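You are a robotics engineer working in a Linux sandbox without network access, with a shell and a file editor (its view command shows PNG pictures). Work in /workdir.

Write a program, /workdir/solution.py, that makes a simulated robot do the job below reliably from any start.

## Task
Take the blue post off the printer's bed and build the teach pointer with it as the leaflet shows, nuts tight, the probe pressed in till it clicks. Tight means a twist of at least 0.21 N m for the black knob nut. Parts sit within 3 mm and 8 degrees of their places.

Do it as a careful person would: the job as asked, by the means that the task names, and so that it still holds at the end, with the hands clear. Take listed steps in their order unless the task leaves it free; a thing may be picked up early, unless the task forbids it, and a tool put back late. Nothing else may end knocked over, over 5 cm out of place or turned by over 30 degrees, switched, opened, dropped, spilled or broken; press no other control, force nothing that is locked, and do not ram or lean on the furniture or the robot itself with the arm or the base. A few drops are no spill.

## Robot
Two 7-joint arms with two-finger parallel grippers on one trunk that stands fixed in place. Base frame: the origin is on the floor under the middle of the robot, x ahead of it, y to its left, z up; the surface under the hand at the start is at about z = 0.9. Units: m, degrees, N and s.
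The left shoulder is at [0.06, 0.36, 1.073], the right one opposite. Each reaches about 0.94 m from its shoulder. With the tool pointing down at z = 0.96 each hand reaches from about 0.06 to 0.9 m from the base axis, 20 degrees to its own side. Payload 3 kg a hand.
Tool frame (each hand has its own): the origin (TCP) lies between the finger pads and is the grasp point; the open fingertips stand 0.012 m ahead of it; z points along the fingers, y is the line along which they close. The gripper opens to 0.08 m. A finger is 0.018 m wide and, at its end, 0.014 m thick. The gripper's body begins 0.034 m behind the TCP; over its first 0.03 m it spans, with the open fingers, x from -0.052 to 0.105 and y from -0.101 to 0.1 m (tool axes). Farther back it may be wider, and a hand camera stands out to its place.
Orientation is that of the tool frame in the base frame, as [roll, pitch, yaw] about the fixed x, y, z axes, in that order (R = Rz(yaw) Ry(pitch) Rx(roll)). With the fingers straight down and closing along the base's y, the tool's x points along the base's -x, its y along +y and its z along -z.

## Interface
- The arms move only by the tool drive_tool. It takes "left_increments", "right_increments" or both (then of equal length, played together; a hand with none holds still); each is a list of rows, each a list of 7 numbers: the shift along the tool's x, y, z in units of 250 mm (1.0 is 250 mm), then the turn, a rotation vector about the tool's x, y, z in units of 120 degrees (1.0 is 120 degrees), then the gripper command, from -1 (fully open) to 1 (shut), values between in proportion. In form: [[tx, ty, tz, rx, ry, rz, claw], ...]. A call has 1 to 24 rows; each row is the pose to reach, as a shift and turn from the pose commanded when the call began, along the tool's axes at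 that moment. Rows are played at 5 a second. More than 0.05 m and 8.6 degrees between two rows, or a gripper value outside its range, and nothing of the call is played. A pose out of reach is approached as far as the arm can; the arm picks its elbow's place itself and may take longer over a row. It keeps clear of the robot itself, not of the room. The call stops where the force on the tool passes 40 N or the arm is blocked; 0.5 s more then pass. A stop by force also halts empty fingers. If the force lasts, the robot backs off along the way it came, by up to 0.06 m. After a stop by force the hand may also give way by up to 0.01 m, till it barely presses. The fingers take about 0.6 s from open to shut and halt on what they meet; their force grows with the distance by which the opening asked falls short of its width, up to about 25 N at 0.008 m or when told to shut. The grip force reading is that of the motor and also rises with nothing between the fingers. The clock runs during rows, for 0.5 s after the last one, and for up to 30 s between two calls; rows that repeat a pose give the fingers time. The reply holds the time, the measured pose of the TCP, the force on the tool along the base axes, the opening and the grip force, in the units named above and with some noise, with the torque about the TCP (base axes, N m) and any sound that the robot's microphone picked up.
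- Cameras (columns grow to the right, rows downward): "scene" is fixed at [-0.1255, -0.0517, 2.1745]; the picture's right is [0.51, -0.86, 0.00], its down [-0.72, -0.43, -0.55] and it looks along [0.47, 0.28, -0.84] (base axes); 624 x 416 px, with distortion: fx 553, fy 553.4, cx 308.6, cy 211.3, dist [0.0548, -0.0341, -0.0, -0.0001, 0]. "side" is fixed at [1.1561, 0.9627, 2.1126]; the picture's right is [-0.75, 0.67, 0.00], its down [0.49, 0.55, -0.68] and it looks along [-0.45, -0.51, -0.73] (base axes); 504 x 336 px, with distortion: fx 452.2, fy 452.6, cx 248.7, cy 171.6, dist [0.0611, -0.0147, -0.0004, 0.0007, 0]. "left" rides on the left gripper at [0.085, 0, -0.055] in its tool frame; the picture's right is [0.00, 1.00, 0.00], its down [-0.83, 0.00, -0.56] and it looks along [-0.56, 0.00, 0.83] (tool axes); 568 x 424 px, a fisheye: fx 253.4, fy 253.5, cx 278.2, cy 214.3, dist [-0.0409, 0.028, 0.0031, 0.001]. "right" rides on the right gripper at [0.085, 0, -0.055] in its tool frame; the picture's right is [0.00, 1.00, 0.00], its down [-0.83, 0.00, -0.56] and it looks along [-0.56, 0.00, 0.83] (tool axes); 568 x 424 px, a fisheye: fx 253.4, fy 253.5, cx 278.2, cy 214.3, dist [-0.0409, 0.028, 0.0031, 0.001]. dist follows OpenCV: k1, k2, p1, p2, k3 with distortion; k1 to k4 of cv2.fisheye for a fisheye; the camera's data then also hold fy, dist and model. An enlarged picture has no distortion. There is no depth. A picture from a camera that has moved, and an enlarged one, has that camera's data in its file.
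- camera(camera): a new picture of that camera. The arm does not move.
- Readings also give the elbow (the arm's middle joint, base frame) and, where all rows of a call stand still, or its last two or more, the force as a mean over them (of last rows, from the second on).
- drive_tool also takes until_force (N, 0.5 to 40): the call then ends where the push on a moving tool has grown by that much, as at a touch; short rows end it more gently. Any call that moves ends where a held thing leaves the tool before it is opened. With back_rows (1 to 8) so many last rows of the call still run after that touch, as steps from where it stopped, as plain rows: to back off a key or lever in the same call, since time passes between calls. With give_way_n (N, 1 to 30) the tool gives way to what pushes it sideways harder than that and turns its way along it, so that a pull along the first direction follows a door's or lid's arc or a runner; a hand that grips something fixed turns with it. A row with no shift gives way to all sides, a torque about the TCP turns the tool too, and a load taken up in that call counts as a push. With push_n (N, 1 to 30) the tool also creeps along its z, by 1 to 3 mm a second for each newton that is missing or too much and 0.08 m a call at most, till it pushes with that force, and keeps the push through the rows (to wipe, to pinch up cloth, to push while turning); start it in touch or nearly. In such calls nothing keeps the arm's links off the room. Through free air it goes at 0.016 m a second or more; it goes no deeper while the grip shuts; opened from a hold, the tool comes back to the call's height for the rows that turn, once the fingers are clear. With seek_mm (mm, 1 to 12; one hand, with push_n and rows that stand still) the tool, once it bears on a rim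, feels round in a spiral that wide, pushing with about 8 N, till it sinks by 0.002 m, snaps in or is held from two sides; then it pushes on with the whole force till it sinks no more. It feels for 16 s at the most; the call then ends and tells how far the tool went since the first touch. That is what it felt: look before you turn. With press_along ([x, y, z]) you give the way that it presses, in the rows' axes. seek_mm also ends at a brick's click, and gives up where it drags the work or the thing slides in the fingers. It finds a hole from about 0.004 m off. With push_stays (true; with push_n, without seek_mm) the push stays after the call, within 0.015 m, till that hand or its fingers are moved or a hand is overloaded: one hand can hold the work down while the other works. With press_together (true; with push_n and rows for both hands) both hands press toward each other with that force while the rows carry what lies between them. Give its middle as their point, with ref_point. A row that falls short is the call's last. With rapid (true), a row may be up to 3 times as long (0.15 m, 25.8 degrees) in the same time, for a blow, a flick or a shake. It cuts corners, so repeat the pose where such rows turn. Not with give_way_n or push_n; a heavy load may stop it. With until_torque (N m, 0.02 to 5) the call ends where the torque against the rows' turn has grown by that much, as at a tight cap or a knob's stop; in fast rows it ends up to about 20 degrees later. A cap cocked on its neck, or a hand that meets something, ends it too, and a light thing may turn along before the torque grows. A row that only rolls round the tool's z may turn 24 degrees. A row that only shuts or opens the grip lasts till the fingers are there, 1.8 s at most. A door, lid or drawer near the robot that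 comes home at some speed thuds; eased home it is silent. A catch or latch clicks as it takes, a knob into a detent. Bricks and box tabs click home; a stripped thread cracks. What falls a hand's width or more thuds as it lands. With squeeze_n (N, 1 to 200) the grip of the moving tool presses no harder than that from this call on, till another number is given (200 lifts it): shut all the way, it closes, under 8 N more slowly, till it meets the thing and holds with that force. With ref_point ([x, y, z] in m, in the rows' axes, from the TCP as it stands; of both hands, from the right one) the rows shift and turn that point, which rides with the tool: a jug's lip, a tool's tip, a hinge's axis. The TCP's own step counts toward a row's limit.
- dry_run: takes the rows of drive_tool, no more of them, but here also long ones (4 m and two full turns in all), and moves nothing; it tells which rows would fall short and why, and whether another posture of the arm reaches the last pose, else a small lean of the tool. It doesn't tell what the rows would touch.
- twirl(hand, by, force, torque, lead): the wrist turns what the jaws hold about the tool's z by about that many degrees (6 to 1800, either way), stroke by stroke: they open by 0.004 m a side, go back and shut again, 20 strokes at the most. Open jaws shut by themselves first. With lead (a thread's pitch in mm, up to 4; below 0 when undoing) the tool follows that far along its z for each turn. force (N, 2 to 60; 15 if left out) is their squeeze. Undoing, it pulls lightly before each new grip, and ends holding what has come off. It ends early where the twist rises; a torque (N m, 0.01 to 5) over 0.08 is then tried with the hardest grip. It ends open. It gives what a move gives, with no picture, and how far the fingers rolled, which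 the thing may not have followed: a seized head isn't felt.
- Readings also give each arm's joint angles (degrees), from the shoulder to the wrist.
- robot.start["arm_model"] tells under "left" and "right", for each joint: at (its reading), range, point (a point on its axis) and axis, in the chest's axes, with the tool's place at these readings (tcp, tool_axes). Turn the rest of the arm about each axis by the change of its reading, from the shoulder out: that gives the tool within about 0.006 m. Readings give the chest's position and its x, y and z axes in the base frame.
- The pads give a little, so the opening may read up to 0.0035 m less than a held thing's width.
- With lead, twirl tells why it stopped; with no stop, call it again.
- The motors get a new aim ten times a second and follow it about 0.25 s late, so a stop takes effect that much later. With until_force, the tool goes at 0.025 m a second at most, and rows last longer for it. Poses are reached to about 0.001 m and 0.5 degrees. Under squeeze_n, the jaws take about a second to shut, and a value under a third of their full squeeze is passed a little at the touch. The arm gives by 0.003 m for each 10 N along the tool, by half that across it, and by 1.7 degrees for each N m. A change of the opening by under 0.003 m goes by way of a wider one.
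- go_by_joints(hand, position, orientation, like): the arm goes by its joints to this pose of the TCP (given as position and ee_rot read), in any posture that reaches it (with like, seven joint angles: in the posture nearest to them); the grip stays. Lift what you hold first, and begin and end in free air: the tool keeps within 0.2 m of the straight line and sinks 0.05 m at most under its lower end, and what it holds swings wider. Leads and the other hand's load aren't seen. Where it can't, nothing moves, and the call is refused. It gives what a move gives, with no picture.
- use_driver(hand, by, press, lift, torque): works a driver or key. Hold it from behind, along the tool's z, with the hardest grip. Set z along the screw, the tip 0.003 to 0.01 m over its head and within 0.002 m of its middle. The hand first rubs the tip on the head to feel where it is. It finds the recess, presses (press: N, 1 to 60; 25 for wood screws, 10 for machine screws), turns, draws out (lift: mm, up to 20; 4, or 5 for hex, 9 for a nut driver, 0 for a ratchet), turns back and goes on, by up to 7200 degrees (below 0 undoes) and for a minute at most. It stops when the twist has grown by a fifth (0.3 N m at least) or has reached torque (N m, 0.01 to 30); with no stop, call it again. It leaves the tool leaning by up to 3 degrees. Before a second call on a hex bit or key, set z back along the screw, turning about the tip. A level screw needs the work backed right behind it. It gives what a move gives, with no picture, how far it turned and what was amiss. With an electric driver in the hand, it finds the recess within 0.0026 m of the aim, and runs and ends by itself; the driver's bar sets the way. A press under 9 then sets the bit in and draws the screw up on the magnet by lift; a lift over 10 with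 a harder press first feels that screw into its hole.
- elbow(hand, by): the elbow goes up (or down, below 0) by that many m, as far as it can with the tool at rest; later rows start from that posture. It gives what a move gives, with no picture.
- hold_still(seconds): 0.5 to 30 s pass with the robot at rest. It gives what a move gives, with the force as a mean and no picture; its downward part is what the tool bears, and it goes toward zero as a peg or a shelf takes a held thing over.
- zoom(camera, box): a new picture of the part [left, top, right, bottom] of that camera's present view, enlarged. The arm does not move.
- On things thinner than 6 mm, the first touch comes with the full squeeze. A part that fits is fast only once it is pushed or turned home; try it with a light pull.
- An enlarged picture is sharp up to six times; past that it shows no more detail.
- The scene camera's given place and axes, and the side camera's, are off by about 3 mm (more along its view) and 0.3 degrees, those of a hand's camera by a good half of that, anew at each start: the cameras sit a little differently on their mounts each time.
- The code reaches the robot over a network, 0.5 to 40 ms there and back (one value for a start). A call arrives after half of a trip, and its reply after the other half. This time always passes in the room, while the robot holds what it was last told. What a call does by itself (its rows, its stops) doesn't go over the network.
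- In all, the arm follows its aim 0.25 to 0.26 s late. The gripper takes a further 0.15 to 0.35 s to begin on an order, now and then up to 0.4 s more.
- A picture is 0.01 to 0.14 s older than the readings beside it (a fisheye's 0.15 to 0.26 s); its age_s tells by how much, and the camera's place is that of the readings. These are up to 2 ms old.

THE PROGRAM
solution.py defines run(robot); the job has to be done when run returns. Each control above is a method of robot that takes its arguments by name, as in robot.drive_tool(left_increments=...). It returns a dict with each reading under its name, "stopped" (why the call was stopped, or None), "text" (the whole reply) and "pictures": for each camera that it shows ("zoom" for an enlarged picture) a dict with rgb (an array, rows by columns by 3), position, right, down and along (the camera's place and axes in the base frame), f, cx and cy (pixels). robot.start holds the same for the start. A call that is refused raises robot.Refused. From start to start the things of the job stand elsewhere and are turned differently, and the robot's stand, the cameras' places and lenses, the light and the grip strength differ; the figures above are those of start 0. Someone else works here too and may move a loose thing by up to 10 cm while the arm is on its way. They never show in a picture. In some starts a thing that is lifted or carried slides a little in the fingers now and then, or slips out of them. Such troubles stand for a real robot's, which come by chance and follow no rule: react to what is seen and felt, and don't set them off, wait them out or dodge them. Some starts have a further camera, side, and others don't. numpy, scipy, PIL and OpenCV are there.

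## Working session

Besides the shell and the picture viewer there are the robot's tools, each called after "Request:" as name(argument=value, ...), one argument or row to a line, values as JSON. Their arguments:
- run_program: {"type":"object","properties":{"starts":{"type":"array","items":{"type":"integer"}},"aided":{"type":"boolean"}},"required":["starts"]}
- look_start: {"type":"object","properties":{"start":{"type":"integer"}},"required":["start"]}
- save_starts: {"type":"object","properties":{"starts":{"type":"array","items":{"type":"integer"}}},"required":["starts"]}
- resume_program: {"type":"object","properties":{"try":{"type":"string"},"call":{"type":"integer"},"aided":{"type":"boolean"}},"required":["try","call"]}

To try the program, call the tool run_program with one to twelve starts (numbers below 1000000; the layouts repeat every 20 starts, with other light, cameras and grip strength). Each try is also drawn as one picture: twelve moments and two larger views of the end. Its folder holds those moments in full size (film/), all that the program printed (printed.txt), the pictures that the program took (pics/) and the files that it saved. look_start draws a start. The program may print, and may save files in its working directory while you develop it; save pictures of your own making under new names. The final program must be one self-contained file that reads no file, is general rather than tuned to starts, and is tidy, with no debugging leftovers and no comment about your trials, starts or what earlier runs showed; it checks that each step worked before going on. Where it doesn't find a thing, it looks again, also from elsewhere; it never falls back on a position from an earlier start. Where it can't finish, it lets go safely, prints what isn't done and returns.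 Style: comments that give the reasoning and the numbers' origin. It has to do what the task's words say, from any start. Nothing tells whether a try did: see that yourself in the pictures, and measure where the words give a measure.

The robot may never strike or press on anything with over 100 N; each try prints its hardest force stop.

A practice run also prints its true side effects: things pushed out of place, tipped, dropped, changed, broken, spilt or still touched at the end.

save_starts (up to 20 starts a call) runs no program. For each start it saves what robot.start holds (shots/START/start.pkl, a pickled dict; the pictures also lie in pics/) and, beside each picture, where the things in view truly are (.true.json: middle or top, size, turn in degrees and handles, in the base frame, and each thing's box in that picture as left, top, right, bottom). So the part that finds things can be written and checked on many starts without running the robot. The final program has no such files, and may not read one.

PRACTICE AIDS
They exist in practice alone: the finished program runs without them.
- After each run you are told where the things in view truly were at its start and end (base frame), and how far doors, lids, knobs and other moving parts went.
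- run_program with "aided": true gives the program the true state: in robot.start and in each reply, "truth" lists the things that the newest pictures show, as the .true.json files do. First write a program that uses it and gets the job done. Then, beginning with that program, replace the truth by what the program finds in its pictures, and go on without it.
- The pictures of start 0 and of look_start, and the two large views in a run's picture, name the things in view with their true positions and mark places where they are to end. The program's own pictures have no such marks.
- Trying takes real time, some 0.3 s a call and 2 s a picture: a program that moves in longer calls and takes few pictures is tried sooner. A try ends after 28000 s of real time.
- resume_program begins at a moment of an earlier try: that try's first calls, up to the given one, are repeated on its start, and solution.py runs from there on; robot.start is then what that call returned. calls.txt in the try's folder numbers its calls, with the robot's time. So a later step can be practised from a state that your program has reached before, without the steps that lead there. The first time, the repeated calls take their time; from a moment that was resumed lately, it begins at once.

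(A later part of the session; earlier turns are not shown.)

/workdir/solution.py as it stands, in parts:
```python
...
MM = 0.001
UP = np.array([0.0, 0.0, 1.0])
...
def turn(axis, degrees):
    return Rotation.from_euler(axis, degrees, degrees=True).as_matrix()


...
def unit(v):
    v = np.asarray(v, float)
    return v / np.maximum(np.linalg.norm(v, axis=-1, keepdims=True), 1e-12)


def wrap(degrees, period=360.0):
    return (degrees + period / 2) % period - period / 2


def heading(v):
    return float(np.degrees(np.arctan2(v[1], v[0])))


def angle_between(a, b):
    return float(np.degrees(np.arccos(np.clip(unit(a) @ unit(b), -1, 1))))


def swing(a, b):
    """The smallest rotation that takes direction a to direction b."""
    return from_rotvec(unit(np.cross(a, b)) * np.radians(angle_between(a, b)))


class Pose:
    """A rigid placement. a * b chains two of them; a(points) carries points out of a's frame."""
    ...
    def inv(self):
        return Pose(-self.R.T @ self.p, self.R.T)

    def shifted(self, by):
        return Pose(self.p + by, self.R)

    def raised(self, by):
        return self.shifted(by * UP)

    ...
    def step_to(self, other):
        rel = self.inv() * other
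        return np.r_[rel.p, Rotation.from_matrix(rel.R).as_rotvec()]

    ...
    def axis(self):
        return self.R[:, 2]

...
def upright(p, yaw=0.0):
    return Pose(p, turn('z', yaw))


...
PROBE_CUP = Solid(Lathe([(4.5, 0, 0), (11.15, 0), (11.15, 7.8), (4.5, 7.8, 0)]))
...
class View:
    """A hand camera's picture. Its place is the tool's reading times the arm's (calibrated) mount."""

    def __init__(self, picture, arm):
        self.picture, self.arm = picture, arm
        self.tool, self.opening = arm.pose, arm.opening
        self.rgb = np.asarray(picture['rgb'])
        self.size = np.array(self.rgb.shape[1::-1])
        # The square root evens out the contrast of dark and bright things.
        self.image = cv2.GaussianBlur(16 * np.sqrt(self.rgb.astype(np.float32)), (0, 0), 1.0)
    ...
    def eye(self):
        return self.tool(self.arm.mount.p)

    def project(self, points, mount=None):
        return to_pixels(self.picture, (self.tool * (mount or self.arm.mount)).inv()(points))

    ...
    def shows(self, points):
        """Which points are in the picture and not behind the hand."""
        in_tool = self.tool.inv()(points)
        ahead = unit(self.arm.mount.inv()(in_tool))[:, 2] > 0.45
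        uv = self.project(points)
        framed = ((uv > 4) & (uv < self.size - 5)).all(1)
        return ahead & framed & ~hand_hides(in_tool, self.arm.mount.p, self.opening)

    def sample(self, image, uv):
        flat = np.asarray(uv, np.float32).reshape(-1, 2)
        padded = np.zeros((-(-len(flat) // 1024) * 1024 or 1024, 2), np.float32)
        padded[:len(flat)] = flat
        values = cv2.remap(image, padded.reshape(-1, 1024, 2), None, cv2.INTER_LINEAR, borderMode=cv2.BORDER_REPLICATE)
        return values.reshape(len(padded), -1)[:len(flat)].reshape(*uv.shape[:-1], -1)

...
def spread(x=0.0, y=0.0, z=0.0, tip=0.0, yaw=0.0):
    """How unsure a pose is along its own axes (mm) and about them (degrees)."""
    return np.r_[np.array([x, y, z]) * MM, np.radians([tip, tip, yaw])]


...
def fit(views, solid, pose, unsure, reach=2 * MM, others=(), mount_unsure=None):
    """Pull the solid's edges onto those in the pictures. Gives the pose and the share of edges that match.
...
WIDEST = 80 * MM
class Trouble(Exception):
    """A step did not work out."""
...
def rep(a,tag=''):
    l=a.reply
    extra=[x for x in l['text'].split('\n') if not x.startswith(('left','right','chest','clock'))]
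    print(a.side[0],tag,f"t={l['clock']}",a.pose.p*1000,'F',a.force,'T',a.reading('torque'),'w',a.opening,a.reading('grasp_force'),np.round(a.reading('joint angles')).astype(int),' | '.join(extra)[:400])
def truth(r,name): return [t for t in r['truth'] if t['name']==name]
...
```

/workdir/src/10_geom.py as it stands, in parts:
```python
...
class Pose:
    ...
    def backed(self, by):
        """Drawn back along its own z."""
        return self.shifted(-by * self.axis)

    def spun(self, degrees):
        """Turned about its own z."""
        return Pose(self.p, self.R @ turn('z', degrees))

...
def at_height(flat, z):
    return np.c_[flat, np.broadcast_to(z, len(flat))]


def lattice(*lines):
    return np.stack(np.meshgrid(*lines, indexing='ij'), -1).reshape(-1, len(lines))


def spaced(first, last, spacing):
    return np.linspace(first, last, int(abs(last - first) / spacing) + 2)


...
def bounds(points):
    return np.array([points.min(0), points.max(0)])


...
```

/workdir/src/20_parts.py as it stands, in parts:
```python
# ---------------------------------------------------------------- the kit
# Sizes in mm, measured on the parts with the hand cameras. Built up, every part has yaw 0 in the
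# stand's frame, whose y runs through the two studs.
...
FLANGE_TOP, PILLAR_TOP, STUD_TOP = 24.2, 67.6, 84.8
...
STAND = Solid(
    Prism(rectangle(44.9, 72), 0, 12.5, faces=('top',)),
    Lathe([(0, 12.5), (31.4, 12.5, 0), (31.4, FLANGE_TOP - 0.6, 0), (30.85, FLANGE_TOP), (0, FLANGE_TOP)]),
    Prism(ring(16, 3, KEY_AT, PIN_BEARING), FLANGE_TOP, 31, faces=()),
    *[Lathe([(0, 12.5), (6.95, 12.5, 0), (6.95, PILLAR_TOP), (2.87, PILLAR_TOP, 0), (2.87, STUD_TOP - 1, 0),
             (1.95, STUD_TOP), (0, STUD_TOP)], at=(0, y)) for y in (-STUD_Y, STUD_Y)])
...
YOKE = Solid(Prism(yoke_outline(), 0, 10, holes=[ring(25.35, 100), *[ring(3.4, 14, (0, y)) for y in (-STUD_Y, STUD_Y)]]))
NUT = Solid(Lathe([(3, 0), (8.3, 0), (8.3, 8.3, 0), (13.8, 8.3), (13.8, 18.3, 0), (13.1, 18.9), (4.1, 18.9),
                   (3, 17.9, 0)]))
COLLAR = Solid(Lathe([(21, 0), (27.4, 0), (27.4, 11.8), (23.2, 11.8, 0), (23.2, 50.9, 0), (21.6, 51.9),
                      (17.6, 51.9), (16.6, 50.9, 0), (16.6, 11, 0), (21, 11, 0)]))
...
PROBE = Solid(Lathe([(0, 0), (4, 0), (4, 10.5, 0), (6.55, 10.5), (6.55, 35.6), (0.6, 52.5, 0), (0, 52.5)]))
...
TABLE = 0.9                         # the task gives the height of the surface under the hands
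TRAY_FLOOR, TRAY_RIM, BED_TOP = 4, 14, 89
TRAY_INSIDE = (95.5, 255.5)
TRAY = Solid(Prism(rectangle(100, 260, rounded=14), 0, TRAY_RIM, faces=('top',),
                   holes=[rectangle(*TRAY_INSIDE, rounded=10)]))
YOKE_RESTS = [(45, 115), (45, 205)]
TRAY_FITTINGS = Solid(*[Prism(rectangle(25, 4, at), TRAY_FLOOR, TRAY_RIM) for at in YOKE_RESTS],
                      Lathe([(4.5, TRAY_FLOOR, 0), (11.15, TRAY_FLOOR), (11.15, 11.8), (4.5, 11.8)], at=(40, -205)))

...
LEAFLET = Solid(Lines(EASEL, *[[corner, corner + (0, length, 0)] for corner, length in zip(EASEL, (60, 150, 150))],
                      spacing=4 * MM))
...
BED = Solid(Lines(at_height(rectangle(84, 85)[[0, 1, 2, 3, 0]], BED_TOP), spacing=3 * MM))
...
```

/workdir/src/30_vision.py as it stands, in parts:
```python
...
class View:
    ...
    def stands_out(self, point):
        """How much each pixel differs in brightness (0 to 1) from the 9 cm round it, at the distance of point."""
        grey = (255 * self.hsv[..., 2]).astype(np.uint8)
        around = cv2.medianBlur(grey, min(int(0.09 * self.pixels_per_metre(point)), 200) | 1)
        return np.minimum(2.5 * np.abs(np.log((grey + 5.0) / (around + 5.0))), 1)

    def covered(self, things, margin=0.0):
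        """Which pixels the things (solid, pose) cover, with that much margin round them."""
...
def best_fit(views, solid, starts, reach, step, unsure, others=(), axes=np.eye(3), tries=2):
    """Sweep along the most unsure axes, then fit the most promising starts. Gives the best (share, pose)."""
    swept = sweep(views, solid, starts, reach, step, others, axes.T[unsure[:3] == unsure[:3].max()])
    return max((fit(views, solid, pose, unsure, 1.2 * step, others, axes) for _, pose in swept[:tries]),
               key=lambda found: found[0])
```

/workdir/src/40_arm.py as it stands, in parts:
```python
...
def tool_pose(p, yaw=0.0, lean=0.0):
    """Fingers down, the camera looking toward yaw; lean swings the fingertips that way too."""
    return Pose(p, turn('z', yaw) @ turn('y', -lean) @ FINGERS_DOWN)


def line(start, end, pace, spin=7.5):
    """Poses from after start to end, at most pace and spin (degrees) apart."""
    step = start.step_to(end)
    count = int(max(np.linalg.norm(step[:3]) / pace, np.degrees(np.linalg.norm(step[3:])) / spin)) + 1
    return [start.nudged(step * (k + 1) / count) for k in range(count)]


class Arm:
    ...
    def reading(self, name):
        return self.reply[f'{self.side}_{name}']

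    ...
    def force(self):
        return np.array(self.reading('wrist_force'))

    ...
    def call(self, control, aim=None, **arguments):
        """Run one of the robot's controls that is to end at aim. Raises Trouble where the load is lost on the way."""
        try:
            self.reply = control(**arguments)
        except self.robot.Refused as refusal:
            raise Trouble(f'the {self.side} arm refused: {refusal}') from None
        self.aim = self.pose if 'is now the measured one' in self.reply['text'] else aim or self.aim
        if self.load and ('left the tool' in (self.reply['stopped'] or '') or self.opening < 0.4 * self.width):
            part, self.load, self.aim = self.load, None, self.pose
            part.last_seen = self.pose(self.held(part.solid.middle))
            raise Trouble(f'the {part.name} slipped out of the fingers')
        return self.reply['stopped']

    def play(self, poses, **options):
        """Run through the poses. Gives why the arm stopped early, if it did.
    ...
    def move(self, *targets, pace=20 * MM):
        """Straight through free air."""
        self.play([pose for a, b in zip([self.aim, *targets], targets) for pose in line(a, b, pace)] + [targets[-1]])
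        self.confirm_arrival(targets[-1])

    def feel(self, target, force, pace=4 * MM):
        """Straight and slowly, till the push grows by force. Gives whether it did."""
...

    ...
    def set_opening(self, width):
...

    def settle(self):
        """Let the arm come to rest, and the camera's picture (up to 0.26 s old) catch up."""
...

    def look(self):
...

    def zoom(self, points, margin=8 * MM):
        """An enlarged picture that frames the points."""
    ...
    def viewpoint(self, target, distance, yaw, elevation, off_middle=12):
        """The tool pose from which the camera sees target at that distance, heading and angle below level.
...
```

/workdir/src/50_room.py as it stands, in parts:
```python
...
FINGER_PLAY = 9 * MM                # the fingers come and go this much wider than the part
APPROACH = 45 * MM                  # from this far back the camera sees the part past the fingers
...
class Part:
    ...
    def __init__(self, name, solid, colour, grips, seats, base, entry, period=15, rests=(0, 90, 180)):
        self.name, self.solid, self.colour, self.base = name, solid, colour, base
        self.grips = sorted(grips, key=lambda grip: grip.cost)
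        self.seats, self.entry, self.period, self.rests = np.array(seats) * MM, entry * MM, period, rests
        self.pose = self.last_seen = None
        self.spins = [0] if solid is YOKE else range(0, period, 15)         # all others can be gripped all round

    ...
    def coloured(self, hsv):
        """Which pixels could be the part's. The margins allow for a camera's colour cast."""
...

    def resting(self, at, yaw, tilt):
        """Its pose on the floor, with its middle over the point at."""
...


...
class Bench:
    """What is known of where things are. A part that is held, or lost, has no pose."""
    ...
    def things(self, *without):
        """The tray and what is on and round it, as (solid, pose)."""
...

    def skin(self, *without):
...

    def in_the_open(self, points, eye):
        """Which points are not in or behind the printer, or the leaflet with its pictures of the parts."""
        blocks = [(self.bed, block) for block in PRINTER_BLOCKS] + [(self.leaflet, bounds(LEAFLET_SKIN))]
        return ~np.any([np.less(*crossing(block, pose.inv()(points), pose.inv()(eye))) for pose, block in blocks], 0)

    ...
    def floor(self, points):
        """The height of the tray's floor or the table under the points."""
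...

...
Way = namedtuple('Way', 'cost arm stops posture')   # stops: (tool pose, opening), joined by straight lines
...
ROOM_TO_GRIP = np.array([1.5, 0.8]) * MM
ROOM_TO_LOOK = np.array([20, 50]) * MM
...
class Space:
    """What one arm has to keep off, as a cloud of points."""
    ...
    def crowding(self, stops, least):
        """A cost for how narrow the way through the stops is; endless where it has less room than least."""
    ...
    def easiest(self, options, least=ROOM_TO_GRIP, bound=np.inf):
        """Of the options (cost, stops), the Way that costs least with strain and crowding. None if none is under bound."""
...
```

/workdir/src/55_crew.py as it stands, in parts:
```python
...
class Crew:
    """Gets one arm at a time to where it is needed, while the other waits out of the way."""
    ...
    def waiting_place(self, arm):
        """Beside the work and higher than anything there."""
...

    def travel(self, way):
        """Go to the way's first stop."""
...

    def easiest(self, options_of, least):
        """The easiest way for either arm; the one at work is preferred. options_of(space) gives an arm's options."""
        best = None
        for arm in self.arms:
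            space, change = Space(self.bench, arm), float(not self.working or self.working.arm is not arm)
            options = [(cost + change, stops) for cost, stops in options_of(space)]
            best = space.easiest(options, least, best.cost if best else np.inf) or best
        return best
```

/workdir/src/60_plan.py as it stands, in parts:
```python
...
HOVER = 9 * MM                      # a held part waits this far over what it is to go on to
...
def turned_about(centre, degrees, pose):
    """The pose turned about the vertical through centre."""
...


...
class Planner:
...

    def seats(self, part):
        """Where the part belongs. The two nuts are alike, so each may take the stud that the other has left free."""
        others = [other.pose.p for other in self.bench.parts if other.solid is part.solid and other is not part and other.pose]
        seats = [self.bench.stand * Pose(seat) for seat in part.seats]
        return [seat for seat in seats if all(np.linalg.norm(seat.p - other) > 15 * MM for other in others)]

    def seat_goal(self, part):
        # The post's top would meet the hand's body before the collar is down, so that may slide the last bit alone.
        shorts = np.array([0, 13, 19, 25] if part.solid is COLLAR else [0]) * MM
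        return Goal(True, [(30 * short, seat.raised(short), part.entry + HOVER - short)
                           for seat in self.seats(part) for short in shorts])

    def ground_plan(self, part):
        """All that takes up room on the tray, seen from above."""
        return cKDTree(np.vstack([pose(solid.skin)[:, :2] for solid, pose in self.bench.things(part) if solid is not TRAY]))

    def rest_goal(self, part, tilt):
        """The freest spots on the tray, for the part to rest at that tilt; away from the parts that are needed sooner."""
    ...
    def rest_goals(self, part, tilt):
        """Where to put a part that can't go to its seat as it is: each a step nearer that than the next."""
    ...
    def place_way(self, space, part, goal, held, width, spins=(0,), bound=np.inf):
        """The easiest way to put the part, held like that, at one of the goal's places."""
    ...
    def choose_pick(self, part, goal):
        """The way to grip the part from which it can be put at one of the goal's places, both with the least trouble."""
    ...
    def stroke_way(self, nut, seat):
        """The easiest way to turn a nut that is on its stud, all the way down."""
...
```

```bash
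cd /workdir; python3 - <<'E'
s=open('src/55_crew.py').read()
s=s.replace('''    def easiest(self, options_of, least):
        """The easiest way for either arm; the one at work is preferred. options_of(space) gives an arm's options."""
        best = None
        for arm in self.arms:''','''    def easiest(self, options_of, least, arms=None):
        """The easiest way for one of the arms; the one at work is preferred. options_of(space) gives an arm's options."""
        best = None
        for arm in arms or self.arms:''')
open('src/55_crew.py','w').write(s)
s=open('src/50_room.py').read()
s=s.replace("        self.pose = self.last_seen = None\n","        self.pose, self.doubtful = None, True                               # doubtful: to be looked at before anything else\n")
s=s.replace('''    def in_the_open(''','''    def seats(self, part):
        """Where the part belongs. The two nuts are alike, so each may take the stud that the other has left free."""
        others = [other.pose.p for other in self.parts if other.solid is part.solid and other is not part and other.pose]
        seats = [self.stand * Pose(seat) for seat in part.seats]
        return [seat for seat in seats if all(np.linalg.norm(seat.p - other) > 15 * MM for other in others)]

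    def seat_of(self, part):
        """The seat that the part is on, if any. The task allows 3 mm and 8 degrees; a nut counts once it is on its thread."""
        for seat in self.seats(part) if part.pose else ():
            off = seat.inv() * part.pose
            higher = off.p[2] - np.clip(off.p[2], 0, part.entry * (part.solid is NUT))
            turned = abs(wrap(off.yaw, part.period)) if part.period > 15 else 0
            if np.linalg.norm([*off.p[:2], higher]) < 2.6 * MM and max(off.tilt, turned) < 6:
                return seat
        return None

    def in_the_open(''')
open('src/50_room.py','w').write(s)
s=open('src/60_plan.py').read()
i=s.index("    def seats(self"); j=s.index("    def seat_goal")
s=s[:i]+s[j:]
s=s.replace("self.seats(part)","self.bench.seats(part)")
open('src/60_plan.py','w').write(s)
s=open('src/40_arm.py').read()
s=s.replace('''            part.last_seen = self.pose(self.held(part.solid.middle))
''','')
open('src/40_arm.py','w').write(s)
s=open('dev/plan_test.py').read().replace("P.seats","B.seats"); open('dev/plan_test.py','w').write(s)
E
cat > src/70_find.py <<'E'


# ---------------------------------------------------------------- finding things

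FLAT = spread(8, 8, 0, 0, 0, 5)                 # for what stands flat on a known floor
ON_FLOOR = spread(5, 5, 1, 3, 3, 20)            # for a part at rest, seen from one side
ANYHOW = spread(5, 5, 5, 12, 12, 20)            # for a part seen from two sides
IN_HAND = spread(2, 1, 2, 2, 8, 2)              # along the tool's axes: it can slide and turn between the pads
GOOD, FAIR = 0.55, 0.35                         # shares of a thing's edges that match the pictures


def likeness(part, view, point):
    """How much each pixel looks like the part. A grey one has to stand out from the floor as well."""
    return np.float32(part.coloured(view.hsv) * (view.stands_out(point) if isinstance(part.colour, tuple) else 1))


def colour_match(part, pose, views, others):
    """1 where all that the part would cover in the pictures has its colour, and a band round that is unlike it."""
    sums = np.zeros((2, 2))
    for view in views:
        free = ~view.covered(others, 2 * MM)
        inner, near, far = (view.covered([(part.solid, pose)], margin * MM) & free for margin in (0, 2, 7))
        sums += [(part.coloured(view.hsv)[inner].sum(), inner.sum()),
                 (likeness(part, view, pose.p)[far & ~near].sum(), (far & ~near).sum())]
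    inside, around = sums[:, 0] / np.maximum(sums[:, 1], 30)
    return min(inside / 0.7, 1) * min(1.25 - around, 1)


def every_way_up(part, middle):
    """Poses round a middle, some 20 degrees apart."""
    turns = [turn('z', yaw) @ turn('y', tilt) @ turn('z', spin)
             for tilt in range(0, 91 if part.solid is YOKE else 181, 18)
             for yaw in np.linspace(0, 360, int(19 * np.sin(np.radians(tilt))) + 1, endpoint=False)
             for spin in (range(0, 180, 18) if part.solid is YOKE else [0])]
    return [Pose(middle - R @ part.solid.skin.mean(0), R) for R in turns]


class Finder:
    def __init__(self, crew):
        self.crew, self.bench = crew, crew.bench
        self.decoys = []            # (solid, place) of what looked like a part from afar and was none

    def look_at(self, points, earlier=(), distance=0.22, elevations=(55, 70, 40, 85, 25), apart=45, off_middle=12, arms=None):
        """An enlarged picture of the points, from where little is in the way, and apart (degrees) from the earlier views."""
        middle = bounds(points).mean(0)
        radius = min(np.linalg.norm(points - middle, axis=1).max(), 45 * MM)

        def options(space):
            for (rank, elevation), yaw in itertools.product(enumerate(elevations), range(0, 360, 30)):
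                tool = space.arm.viewpoint(middle, distance, yaw, elevation, off_middle)
                sight = unit(tool(space.arm.mount.p) - middle)
                if all(angle_between(sight, view.eye - middle) >= apart for view in earlier):
                    clear = space.tree.query(middle + np.outer(np.linspace(radius + 15 * MM, distance, 20), sight))[0].min()
                    yield 0.25 * rank + 5 * max(1 - clear / radius, 0), [(tool, space.arm.opening)]

        way = self.crew.easiest(options, ROOM_TO_LOOK, arms)
        if not way:
            raise Trouble(f'no camera gets a view of {np.round(middle, 2)}')
        self.crew.travel(way)
        way.arm.settle()
        return way.arm.zoom(points)

    # ------------------------------------------------------------ the fixtures and the cameras

    def find_bench(self):
        """From over the table's near edge one picture shows the tray, the stand, the leaflet and the printer."""
        bench, (left, right) = self.bench, self.crew.arms
        for arm in (right, left):
            arm.move(tool_pose((0.36, arm.aim.p[1], TABLE + 0.43)), pace=30 * MM)
        right.move(self.crew.waiting_place(right), pace=40 * MM)
        for x, y in [(0.36, 0.05), (0.4, -0.1), (0.4, 0.2), (0.3, 0.0)]:
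            left.move(tool_pose((x, y, TABLE + 0.38)), pace=30 * MM)
            left.settle()
            views = [left.look()]
            self.centre_on_fingers(views[0])

            def near(solid, place, reach, step):
                return best_fit(views, solid, [place.spun(yaw) for yaw in range(-20, 21, 4)], reach, step, FLAT, tries=3)

            shares = np.zeros(4)
            shares[0], bench.tray = near(TRAY, upright((0.45, 0, TABLE)), 0.2, 8 * MM)
            shares[1], bench.stand = near(STAND, bench.tray.raised(TRAY_FLOOR * MM), 0.04, 3 * MM)
            shares[2], bench.leaflet = near(LEAFLET, bench.tray * Pose((0, 0.32, 0)), 0.06, 4 * MM)
            shares[3], bench.bed = near(BED, bench.tray * Pose((0.36, 0, 0)), 0.06, 4 * MM)
            log('bench', shares, bench.tray, bench.stand, bench.leaflet, bench.bed)
            if shares.min() > 0.2 and shares[1] > GOOD:
                self.crew.working = Way(0, left, [(left.aim, left.opening)], left.joints)
                return
        raise Trouble('the tray, the stand, the leaflet or the printer was not found')

    def centre_on_fingers(self, view):
        """Correct the camera's place on the hand by where it sees its own open fingers."""
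        share, pose = best_fit([view], SEAMS, [view.tool], 6 * MM, 1.5 * MM, spread(5, 5, 5), axes=view.tool.R)
        if share > GOOD:
            view.arm.mount = pose.inv() * view.tool * view.arm.mount

    def calibrate(self, arm):
        """Correct the camera's aim, too: seen from two sides, the stand has to come out at the same place."""
        bench, views = self.bench, []
        for _ in range(2):
            views.append(self.look_at(bench.stand(STAND.corners), views, 0.24, (55, 65, 45), apart=55, arms=[arm]))
        fingers = arm.look()
        for _ in range(3):
            self.centre_on_fingers(fingers)
            share, bench.stand = fit(views, STAND, bench.stand, FLAT, 4 * MM, mount_unsure=spread(0, 0, 0, 0.3, 0.3, 0.3))
        log('calibrated', arm.side, share, bench.stand, arm.mount)
        if share < FAIR:
            raise Trouble('the stand does not look as it should')

    def find_post_on_bed(self, post):
        bench, views = self.bench, []
        for distance in (0.36, 0.28, 0.3, 0.26):
            volume = bench.bed(lattice([-85, 85], [-85, 85], [BED_TOP, BED_TOP + 140]) * MM)
            views.append(self.look_at(volume, views[-1:], distance, (35, 25, 45), apart=20))
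            on_bed, bench.bed = best_fit(views, BED, [bench.bed.spun(yaw) for yaw in (-6, -3, 0, 3, 6)], 0.03, 3 * MM, FLAT)
            starts = [bench.bed * Pose(spot * MM) for spot in at_height(lattice([-48, 0, 48], [-48, 0, 48]), BED_TOP)]
            share, pose = self.match(post, views, starts, 27 * MM, spread(5, 5, 0.5))
            log('bed', on_bed, bench.bed, share, pose)
            if share > FAIR and len(views) > 1:
                post.pose, post.doubtful = self.spin(post, views, pose)[1], False
                return
        raise Trouble('the blue post was not found on the bed')

    # ------------------------------------------------------------ matching a part

    def match(self, part, views, starts, reach, unsure, step=3 * MM, tries=2, axes=np.eye(3)):
        """The best fit of the part from the starts: (share, pose), the share cut down where the colour is wrong."""
        others = self.bench.things(part)
        share, pose = best_fit(views, part.solid, starts, reach, step, unsure, others, axes, tries)
        return share * colour_match(part, pose, views, others), pose

    def spin(self, part, views, pose):
        """Find how a part that is nearly round is turned about its axis."""
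        starts = [pose.spun(spin) for spin in range(0, part.period, 6)]
        return self.match(part, views, starts, 1.5 * MM, spread(1, 1, 0.5, 0.5, 0.5, 5), 1.5 * MM, 4, pose.R)

    def settled(self, part, pose):
        """A part that is all but flat on the floor is flat on it."""
        middle = pose(part.solid.middle)
        for tilt, up in ((0, UP), (180, -UP)):
            R = swing(pose.axis, up) @ pose.R
            flat = Pose(np.r_[middle[:2], self.bench.floor(middle)] - np.r_[(R @ part.solid.middle)[:2], (part.solid.skin @ R[2]).min()], R)
            if abs(pose.tilt - tilt) < 4.5 and abs(flat(part.solid.middle)[2] - middle[2]) < 1.8 * MM:
                return flat
        return pose

    # ------------------------------------------------------------ from afar

    def survey(self, earlier=()):
        """Pictures from high up that together cover the tray and the table round it; from other sides than earlier ones."""
        views = []
        for y in (0.18, -0.04, -0.27):
            area = self.bench.tray(lattice([-0.17, 0.19], [y - 0.19, y + 0.19], [0]))
            views.append(self.look_at(area, earlier[len(views):][:1], 0.36, (73, 85, 60), apart=25, off_middle=5))
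        return views

    def spots(self, part, views):
        """Places on the floor, likeliest first, where the pictures show something like the part that is not yet known."""
        step, bench = 5 * MM, self.bench
        xs, ys = np.arange(-0.16, 0.26, step), np.arange(-0.47, 0.36, step)
        cells = bench.tray(at_height(lattice(xs, ys), 14 * MM))
        sums = np.zeros((len(cells), 2))
        for view in views:
            free = np.float32(~view.covered(bench.things(part), 3 * MM))
            shown = view.shows(cells) & bench.in_the_open(cells, view.eye)
            sums[shown] += sample(np.dstack([free * likeness(part, view, bench.tray.p), free]), view.project(cells[shown]))
        heat = (sums[:, 0] / np.maximum(sums[:, 1], 0.7)).reshape(len(xs), -1)
        heat = cv2.GaussianBlur(heat, (0, 0), 0.4 * part.solid.radius / step).ravel() * self.nearness(part, cells)
        spots = []
        while len(spots) < 6 and heat.max() > 0.04:
            spots.append(cells[heat.argmax()])
            heat[np.linalg.norm(cells - spots[-1], axis=1) < part.solid.radius + 12 * MM] = 0
        return [np.r_[spot[:2], bench.floor(spot)] for spot in spots]

    def nearness(self, part, points):
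        """How likely places are for a part: less so away from the tray, and not at all where a decoy is."""
        outside = np.maximum(np.abs(self.bench.tray.inv()(points)[..., :2]) - np.array(TRAY_INSIDE) * MM, 0)
        likely = np.exp(-(outside ** 2).sum(-1) / 0.2 ** 2)
        for solid, place in self.decoys:
            likely = likely * ((solid is not part.solid) | (np.linalg.norm((points - place)[..., :2], axis=-1) > 20 * MM))
        return likely

    def hints(self, part):
        """Where the part is kept on the tray, and where it would be had it fallen toward its seat."""
        homes = {YOKE: [(*np.mean(YOKE_RESTS, 0), TRAY_RIM)], PROBE: [(*PROBE_CUP, TRAY_FLOOR)]}.get(part.solid, [])
        due = all(self.bench.seat_of(other) for other in self.bench.parts[:self.bench.parts.index(part)])
        return ([self.bench.tray * Pose(np.array(home) * MM) for home in homes]
                + [seat.raised(up) for seat in self.bench.seats(part) for up in (0, 8 * MM) if due])

    def candidates(self, part, views):
        """What may be the part in the survey's pictures: (score, pose), best first."""
        found = [self.match(part, views, [hint], 6 * MM, ON_FLOOR, 2 * MM) for hint in self.hints(part)]
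        spots = self.spots(part, views)
        for tilts, spot in itertools.product([part.rests[:1], part.rests[1:]], spots):
            if max([score for score, _ in found], default=0) > GOOD:
                break
            seeing = [view for view in views if view.shows(spot[None]).all()]
            headings = range(0, 180, 10) if part.solid is YOKE else [0]
            starts = [part.resting(spot, yaw, tilt) for tilt in tilts for yaw in (range(0, 360, 20) if tilt % 180 else headings)]
            if starts and seeing:
                share, pose = self.match(part, seeing, starts, 0.6 * part.solid.radius + 12 * MM, ON_FLOOR, tries=3)
                if 15 < part.period != 180:
                    share, pose = self.spin(part, seeing, pose)
                found.append((share * self.nearness(part, pose(part.solid.middle)) * (1 if pose.tilt < 20 else 0.85), pose))
        return sorted([item for item in found if item[0] > 0.15], key=lambda item: -item[0])

    def take_stock(self, views, *without):
        """Bring the places of the loose parts up to date; those with a colour of their own first."""
        loose = [part for part in self.bench.parts if part not in without and not self.bench.seat_of(part)]
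        for part in sorted(loose, key=lambda part: (isinstance(part.colour, tuple), -part.solid.radius)):
            if not part.pose or self.match(part, views, [part.pose], 0, spread(1, 1, 1))[0] < FAIR:
                part.pose = None
                score, pose = (self.candidates(part, views) or [(0, None)])[0]
                part.pose = pose and self.settled(part, pose)
                part.doubtful = score < FAIR or pose.tilt > 4.5
                log('stock', part.name, score, part.pose)

    # ------------------------------------------------------------ from close by

    def measure(self, part, guess, trusted):
        """Look from two sides at where the part seems to be. Gives whether it is there, and if so keeps its pose."""
        part.pose, views = guess, []
        for _ in range(2):
            views.append(self.look_at(guess(part.solid.corners * 1.0) , views, 0.17 + part.solid.radius))
        part.pose = None
        step = max(part.solid.radius / 12, 2 * MM)
        share, pose = self.match(part, views, [guess], 4 * step, ANYHOW, step)
        if share < GOOD or not trusted:
            other = self.match(part, views, every_way_up(part, self.middle_of_colour(part, views, guess)), 3 * step, ANYHOW, step, 8)
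            share, pose = max((share, pose), other, key=lambda found: found[0])
            if 15 < part.period != 180:
                share, pose = self.spin(part, views, pose)
        log('measured', part.name, share, pose)
        if share > FAIR:
            part.pose, part.doubtful = self.settled(part, pose), False
        return share > FAIR

    def middle_of_colour(self, part, views, guess):
        """The middle of the space near the guess in which all the views show something like the part."""
        middle, radius = guess(part.solid.middle), part.solid.radius
        cells = middle + lattice(*[np.linspace(-1.5, 1.5, 25) * radius] * 3)
        weight = np.exp(-((cells - middle) ** 2).sum(1) / (1.5 * radius) ** 2) * (cells[:, 2] > TABLE)
        for view in views:
            weight *= sample(likeness(part, view, middle)[..., None], view.project(cells))[:, 0] ** 2 + 1e-4
        return weight @ cells / weight.sum()

    def locate(self, part):
        """Find the part: where it is thought to be, else anywhere on the bench."""
        if part.pose and self.measure(part, part.pose, True):
            return
        views = []
        for _ in range(2):
            views = self.survey(views)
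            self.take_stock(views, part)
            for _, pose in self.candidates(part, views)[:3]:
                place = pose(part.solid.middle)
                if self.nearness(part, place) and self.measure(part, pose, False):
                    return
                self.decoys.append((part.solid, place))
        self.decoys.clear()
        raise Trouble(f'the {part.name} was not found')

    def check_from_hover(self, part, arm):
        """Measure the part once more, with the hand just short of it."""
        arm.settle()
        flat = min(part.pose.tilt, 180 - part.pose.tilt) < 0.01
        share, pose = self.match(part, [arm.zoom(part.pose(part.solid.corners))], [part.pose], 8 * MM, FLAT if flat else ON_FLOOR, 2 * MM)
        log('hover', part.name, share, pose, (pose.p - part.pose.p) / MM)
        if share < FAIR:
            part.doubtful = True
            raise Trouble(f'the {part.name} is not where it was')
        part.pose = pose

    def check_in_hand(self, arm, also=np.zeros((0, 3))):
        """Measure how the load sits in the fingers. Gives the picture, which shows the points also, too."""
        arm.settle()
        part, tool = arm.load, arm.pose
        view = arm.zoom(np.vstack([tool(arm.held(part.solid.corners)), also]), 4 * MM)
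        share, pose = self.match(part, [view], [tool * arm.held], 3 * MM, IN_HAND, 1.5 * MM, axes=tool.R)
        if share < GOOD:
            starts = [tool * Pose(R=turn('y', angle)) * arm.held for angle in range(-48, 49, 6)]
            other = self.match(part, [view], starts, 16 * MM, IN_HAND, 2 * MM, 5, tool.R)
            share, pose = max((share, pose), other, key=lambda found: found[0])
        log('in hand', part.name, share, pose, arm.held.step_to(tool.inv() * pose) * [1e3, 1e3, 1e3, 57, 57, 57])
        if share < FAIR:
            raise Trouble(f'the {part.name} is not to be made out in the fingers')
        arm.held = tool.inv() * pose
        return view
E
sed -i 's/^TRAY_FITTINGS = /PROBE_CUP = (40, -205)\nTRAY_FITTINGS = /; s/at=(40, -205)))/at=PROBE_CUP))/' src/20_parts.py
cat > src/80_job.py <<'E'


# ---------------------------------------------------------------- the job

TOUCH = 4.0                         # N: well over the force reading's noise of 0.5
PITCH = 1 * MM                      # of the M6 studs
TIGHT = 0.21                        # N m, from the task


def moved_with(change, stops):
    return [(change * tool, opening) for tool, opening in stops]


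class Builder:
    def __init__(self, robot):
        self.crew = Crew(robot)
        self.bench = self.crew.bench
        self.finder, self.planner = Finder(self.crew), Planner(self.bench, self.crew.arms)
        self.done = []

    def require_room(self, arm, part, stops):
        if np.isinf(Space(self.bench, arm, part).crowding(stops, ROOM_TO_GRIP / 3)):
            raise Trouble(f'there is no room for the hand at the {part.name}')

    def close_in(self, arm, tool):
        """From the hover pose to the grip pose, with open fingers. A touch at the very end is the floor's."""
        arm.move(tool.backed(APPROACH))
        if arm.feel(tool.backed(8 * MM), 1.5 * TOUCH) or arm.feel(tool, TOUCH, 2 * MM):
            if np.linalg.norm(arm.pose.p - tool.p) > 3 * MM:
                arm.move(tool.backed(APPROACH))
                raise Trouble('the fingers met something on the way in')
            arm.move(arm.pose.backed(MM))

    def let_go(self, arm):
        """Open the fingers and draw them back."""
        if arm.load:
            arm.load.pose, arm.load = arm.pose * arm.held, None
        arm.aim, aim = arm.aim, arm.pose
        arm.set_opening(min(arm.width + FINGER_PLAY, WIDEST))
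        arm.feel(aim.backed(APPROACH), 3 * TOUCH, 5 * MM)

    # ------------------------------------------------------------ taking and putting down

    def pick(self, part, way):
        arm, before = way.arm, part.pose
        self.crew.travel(way)
        self.finder.check_from_hover(part, arm)
        stops = moved_with(part.pose * before.inv(), way.stops)
        self.require_room(arm, part, stops)
        (tool, arm.width), (lifted, _) = stops[2:]
        part.doubtful = True
        self.close_in(arm, tool)
        arm.set_opening(0)
        # The pads give, so the opening reads up to 3.5 mm less than the part's width.
        if not -6 * MM < arm.opening - arm.width < 3 * MM:
            log('width', arm.opening, arm.width)
            self.let_go(arm)
            raise Trouble(f'the fingers did not close on the {part.name}')
        arm.load, arm.held, part.pose = part, arm.pose.inv() * part.pose, None
        if arm.feel(lifted, 3.5 * TOUCH):
            self.let_go(arm)
            raise Trouble(f'the {part.name} is caught')

    def line_up(self, arm, way, held, place_of, also=np.zeros((0, 3))):
        """Look at the load and bring it over its place, till a look calls for no more than a small move.

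        The way was planned for the load held like that. place_of(view, planned) gives its exact place.
        Gives the way's stops as they now are.
        """
        planned = way.stops[1][0] * held
        for _ in range(4):
            view = self.finder.check_in_hand(arm, also)
            place = place_of(view, planned)
            stops = [(tool * held * arm.held.inv(), opening) for tool, opening in moved_with(place * planned.inv(), way.stops)]
            self.require_room(arm, arm.load, stops)
            change = arm.aim.step_to(stops[0][0])
            arm.feel(stops[0][0], 2 * TOUCH)
            if np.linalg.norm(change[:3]) < 4 * MM and np.linalg.norm(change[3:]) < np.radians(4):
                return stops
        raise Trouble(f'the {arm.load.name} keeps moving in the fingers')

    def set_down(self, arm, way):
        part = arm.load
        tool = self.line_up(arm, way, arm.held, lambda view, planned: planned)[1][0]
        touched = arm.feel(tool.raised(-4 * MM), TOUCH, 2 * MM)
        part.doubtful = not touched or abs(arm.pose.p[2] - tool.p[2]) > 3 * MM
        log('set down', touched, (arm.pose.p - tool.p) / MM)
        self.let_go(arm)
        part.pose = self.finder.settled(part, part.pose)

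    def put(self, arm, goals):
        """Put the load at the first of the goals that it can be brought to as it is held."""
        part = arm.load
        space = Space(self.bench, arm)
        for goal in goals:
            way = self.planner.place_way(space, part, goal, arm.held, arm.width, (0,) if goal.is_seat else part.spins)
            if way:
                log('put', part.name, goal.is_seat, way)
                self.crew.travel(way)
                return self.insert(arm, way) if goal.is_seat else self.set_down(arm, way)
        raise Trouble(f'there is no place for the {part.name} as it is held')

    def free_hands(self):
        """Put down whatever is held: on a free spot if that works, else straight down from where it is."""
        for arm in self.crew.arms:
            for _ in range(3):
                if arm.load:
                    self.attempt(self.put, arm, self.planner.rest_goals(arm.load, 180))
            if arm.load:
                self.attempt(arm.feel, arm.aim.raised(TABLE - arm.aim.p[2]), TOUCH, 3 * MM)
                self.let_go(arm)

    def move_on(self, part, goals):
        """Take the part and bring it to the first of the goals that some grip allows. Gives whether one did."""
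        goals = iter(goals)
        for goal in goals:
            way = self.planner.choose_pick(part, goal)
            if way:
                log('pick', part.name, goal.is_seat, way)
                self.pick(part, way)
                self.finder.check_in_hand(way.arm)
                self.put(way.arm, itertools.chain([goal], goals))
                return True
        return False

    # ------------------------------------------------------------ putting parts together

    def exact_seat(self, part, view, planned):
        """The seat as the picture shows it: over the part that guides it there, and turned like that where it matters."""
        bench, others = self.bench, [(part.solid, view.tool * view.arm.held)]
        if part.base:
            share, base = fit([view], part.base.solid, part.base.pose, spread(0.7, 0.7, 0, 0, 0, 1), 2 * MM, bench.things(part.base) + others)
            base = base if share > FAIR else part.base.pose
        else:
            share, base = fit([view], STAND, bench.stand, spread(2, 2, 0, 0, 0, 1), 3 * MM, bench.things()[3:] + others)
            base = bench.stand = base if share > FAIR else bench.stand
        seat = min(bench.seats(part), key=lambda seat: np.linalg.norm(seat.p - planned.p))
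        mouth = base([0, 0, part.base.solid.box[1, 2]]) if part.base else seat.p
        twist = wrap(base.yaw - planned.yaw, part.period) if part.period > 15 else 0
        log('seat', share, base)
        return upright([*mouth[:2], planned.p[2]], planned.yaw + twist)

    def insert(self, arm, way):
        part, held = arm.load, arm.held
        planned = way.stops[1][0] * held
        around = planned.p + lattice([-1, 1], [-1, 1], [-1, 0]) * 25 * MM + part.entry * UP * (part.solid is not YOKE)
        for _ in range(5):
            stops = self.line_up(arm, way, held, functools.partial(self.exact_seat, part), around)
            if part.solid is YOKE:
                # The post passes with room to spare; the fine part begins just over the studs.
                low = way._replace(stops=[(way.stops[1][0].raised((STUD_TOP - PILLAR_TOP) * MM + HOVER), arm.width), *way.stops[1:]])
                if not arm.feel(stops[1][0].raised(low.stops[0][0].p[2] - way.stops[1][0].p[2]), TOUCH):
                    stops = self.line_up(arm, low, held, functools.partial(self.exact_seat, part), around)
            (hover, _), (tool, _) = stops[:2]
            if {NUT: self.start_nut, PROBE: self.press_probe}.get(part.solid, self.slide_on)(arm, stops):
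                part.doubtful = True
                self.let_go(arm)
                return
            arm.feel(arm.aim.raised(tool.p[2] + way.stops[0][0].p[2] - way.stops[1][0].p[2] - arm.aim.p[2]), 4 * TOUCH)
        raise Trouble(f'the {part.name} does not go on')

    def slide_on(self, arm, stops):
        """Straight down. Gives whether the part got all the way."""
        tool = stops[1][0]
        arm.feel(tool.raised(0 if arm.load.solid is COLLAR else -3 * MM), TOUCH, 2 * MM)
        log('slide', arm.load.name, (arm.pose.p - tool.p) / MM, arm.force)
        return arm.pose.p[2] - tool.p[2] < 2.5 * MM

    def press_probe(self, arm, stops):
        """Into the cap's bore, then through its catch. Gives whether that clicked."""
        tool = stops[1][0]
        arm.feel(tool, TOUCH, 1.5 * MM)
        log('probe', (arm.pose.p - tool.p) / MM, arm.force)
        if arm.pose.p[2] - tool.p[2] > arm.load.entry - 2.5 * MM:
            return False
        # The catch gives at about 12 N, and the probe slides in the fingers at about 20 N.
        for _ in range(3):
            arm.feel(tool.raised(-6 * MM), 17 - abs(arm.force[2]) if abs(arm.force[2]) < 14 else 3, 0.8 * MM)
            log('press', (arm.pose.p - tool.p) / MM, arm.force, arm.reply['text'][-60:])
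            if 'snap' in arm.reply['text'] or 'click' in arm.reply['text']:
                arm.feel(arm.pose, 5 * TOUCH)
                return True
        return False

    # ------------------------------------------------------------ the nuts

    def screw(self, arm, centre, degrees, **options):
        """Turn clockwise about the stud, going down with its thread. Gives whether the twist stopped that."""
        poses = [turned_about(centre, -a, arm.aim).raised(-PITCH * a / 360) for a in spaced(0, degrees, 8)[1:]]
        return bool(arm.play(poses, **options))

    def start_nut(self, arm, stops):
        """Set the nut on the stud's tip and turn it on to the thread."""
        tool, entry = stops[1][0], arm.load.entry
        touched = arm.feel(tool.raised(entry - 5 * MM), TOUCH, 1.2 * MM)
        log('nut on', touched, (arm.pose.p - tool.p) / MM, arm.force)
        if not touched or arm.pose.p[2] - tool.p[2] > entry + 3 * MM:
            return False
        self.screw(arm, (tool * arm.held).p, angle_between(tool.R[:, 1], stops[2][0].R[:, 1]), until_torque=0.15)
        log('nut turned', (arm.pose.p - tool.p) / MM, arm.force, arm.reply['stopped'])
        return True

    def tighten(self, nut):
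        """Stroke by stroke, since the post keeps the hand from turning round; with a new look every few strokes."""
        seat = self.bench.seat_of(nut)
        way = self.planner.stroke_way(nut, seat)
        if not way:
            raise Trouble('there is no room to turn the nut')
        log('stroke', way)
        arm, stroke = way.arm, angle_between(way.stops[1][0].R[:, 1], way.stops[2][0].R[:, 1])
        arm.width = way.stops[0][1] - FINGER_PLAY
        firm = 0
        for _ in range(int(600 / stroke)):
            self.crew.travel(way)
            arm.settle()
            share, pose = self.finder.match(nut, [arm.zoom(nut.pose(NUT.corners))], [upright(nut.pose.p)], 4 * MM, spread(1.5, 1.5, 1.5), 1.5 * MM)
            log('nut', share, pose, (pose.p - seat.p) / MM)
            if share < FAIR or not -2.5 * MM < pose.p[2] - seat.p[2] < nut.entry + 2.5 * MM:
                nut.doubtful = True
                raise Trouble('the nut is not on its stud')
            nut.pose = pose
            tool = way.stops[1][0].shifted(pose.p - seat.p)
            self.close_in(arm, tool)
            for k in range(7):
                if k:
                    arm.set_opening(arm.width + FINGER_PLAY)
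                    arm.play(line(arm.aim, tool, 20 * MM, 18) + [tool], rapid=True)
                arm.set_opening(0)
                stopped = self.screw(arm, pose.p, stroke, **({} if firm else {'until_torque': 0.14}))
                log('stroke', k, stopped, arm.reading('torque'), arm.force, arm.opening, arm.reading('grasp_force'))
                firm += bool(stopped or firm)
                tool = tool.raised(0 if firm else -PITCH * stroke / 360)
                if firm > 4:
                    break
            nut.pose = nut.pose.raised(tool.p[2] - way.stops[1][0].p[2] + seat.p[2] - pose.p[2])
            self.let_go(arm)
            if firm > 4:
                return
        raise Trouble('the nut does not get tight')

    # ------------------------------------------------------------ the steps

    def attempt(self, step, *arguments):
        """Run a step. Gives whether it went without trouble; if not, the next try will go about it another way."""
        try:
            step(*arguments)
            return True
        except Trouble as trouble:
            print('Trouble:', trouble)
            if self.crew.working:
                self.crew.working.arm.mishaps.append(self.crew.working.stops[0][0])
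            return False

    def persist(self, step, *arguments, tries=8):
        for _ in range(tries):
            if self.attempt(step, *arguments):
                return
            self.free_hands()
        raise Trouble('giving up')

    def take_off_bed(self, post):
        if not post.pose or post.doubtful:
            if self.attempt(self.finder.find_post_on_bed, post) is False:
                self.finder.locate(post)
        if self.bench.bed.inv()(post.pose.p)[0] > -0.12 and not self.move_on(post, self.planner.rest_goals(post, post.pose.tilt)):
            raise Trouble('the blue post cannot be gripped on the bed')

    def make_room(self, part):
        """Move the nearest loose part that can be moved, as it may be what keeps the hand from this one."""
        loose = [other for other in self.bench.parts if other is not part and other.pose and not self.bench.seat_of(other)]
        for other in sorted(loose, key=lambda other: np.linalg.norm(other.pose.p - part.pose.p)):
            if np.linalg.norm(other.pose.p - part.pose.p) < 0.15 and self.move_on(other, self.planner.rest_goals(other, other.pose.tilt)):
                return
        part.doubtful = True
        raise Trouble(f'the {part.name} cannot be gripped where it is')

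    def build_in(self, part):
        for _ in range(6):
            if not part.pose or part.doubtful:
                self.finder.locate(part)
            if self.bench.seat_of(part):
                return self.tighten(part) if part.solid is NUT else None
            goals = itertools.chain([self.planner.seat_goal(part)], self.planner.rest_goals(part, part.pose.tilt))
            if not self.move_on(part, goals):
                self.make_room(part)
        raise Trouble(f'the {part.name} does not get to its place')

    def build(self):
        bench, finder = self.bench, self.finder
        post = bench.parts[1]
        finder.find_bench()
        for arm in self.crew.arms:
            self.persist(finder.calibrate, arm, tries=3)
        views = finder.survey()
        share, bench.tray = fit(views, TRAY, bench.tray, FLAT, 6 * MM)
        log('tray', share, bench.tray)
        finder.take_stock(views, post)
        self.persist(self.take_off_bed, post)
        for part in bench.parts:
            self.persist(self.build_in, part)
            self.done.append(part)


def run(robot):
    builder = Builder(robot)
    builder.attempt(builder.build)
    builder.free_hands()
    builder.attempt(builder.crew.park)
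    undone = [part.name for part in builder.bench.parts if part not in builder.done]
    print('Not built in: ' + ', '.join(undone) if undone else 'The teach pointer is built.')
E
cat > dev/dbg.py <<'E'


# ---- development aids
import pickle, time
np.set_printoptions(precision=2, suppress=True, linewidth=220)
DBG = dict(n=0, robot=None, clock=0, calls=0, b=None, t0=time.time(), truth=[])
LOG = open('log.txt', 'w')
_print = print
def fmt(x):
    b = DBG['b']
    if isinstance(x, Pose):
        o = b.stand.p if b and b.stand and x is not b.stand and np.linalg.norm(x.p) > .3 else 0
        return '(%.1f %.1f %.1f y%.1f t%.1f)' % (*((x.p - o) * 1000), x.yaw, x.tilt)
    if isinstance(x, Way):
        t = x.stops[:2][-1][0]
        return '%s c%.1f (%.0f %.0f %.0f) yaw%.0f lean%.0f q%s' % (x.arm.side[0], x.cost, *((t.p - b.stand.p) * 1000), wrap(heading(t.R[:, 1]) - 90), -np.degrees(np.arctan2(t.R[2, 0], -t.R[2, 2])), np.degrees(x.posture).round().astype(int).tolist())
    if isinstance(x, (float, np.floating)): return '%.3f' % x
    return str(x).replace('\n', '|')
def log(*a):
    LOG.write('[%d c%d v%d t%.0f] ' % (time.time() - DBG['t0'], DBG['calls'], DBG['n'], DBG['clock']) + ' '.join(map(fmt, a)) + '\n'); LOG.flush()
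def print(*a):
    log('PRINT', *a); _print(*a)
_vinit = View.__init__
def vinit(self, picture, arm):
    _vinit(self, picture, arm); DBG['n'] += 1; b = DBG['b']
    P = lambda p: p and (p.p, p.R)
    pickle.dump(dict(picture=picture, tool=P(self.tool), opening=self.opening, mount=P(arm.mount), side=arm.side, poses=[], truth=DBG['truth'],
                     bench=[P(x) for x in (b.tray, b.stand, b.leaflet, b.bed)], parts=[P(p.pose) for p in b.parts], held=P(arm.held) if arm.load else None,
                     load=b.parts.index(arm.load) if arm.load else None), open('v%03d.pkl' % DBG['n'], 'wb'))
View.__init__ = vinit
class Spy:
    def __init__(s, robot): s.robot, s.start, s.Refused = robot, robot.start, robot.Refused
    def __getattr__(s, n):
        f = getattr(s.robot, n)
        def g(**k):
            r = f(**k); DBG['calls'] += 1; DBG['clock'] = r.get('clock', DBG['clock']); DBG['truth'] = r.get('truth', [])
            extra = [x for x in r['text'].split('\n') if 'heard' in x]
            if extra or (r['stopped'] and 'as was asked' not in r['stopped'] and 'amount asked' not in r['stopped']): log('  !', n, r['stopped'], extra)
            return r
        return g
_binit = Bench.__init__
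def binit(self, arms): _binit(self, arms); DBG['b'] = self
Bench.__init__ = binit
_run = run
def run(robot):
    try: _run(Spy(robot))
    except Exception:
        import traceback; log(traceback.format_exc()); _print(traceback.format_exc()[-600:])
    log('END')
E
cat > dev/mk.sh <<'E'
#!/bin/bash
cd /workdir; cat src/*.py dev/dbg.py $@ > solution.py; (cd /tmp; python3 -c "exec(open('/workdir/solution.py').read())"); python3 -m pyflakes solution.py 2>/dev/null
E
sh dev/mk.sh; wc -l solution.py
```

```text
1917 solution.py
```

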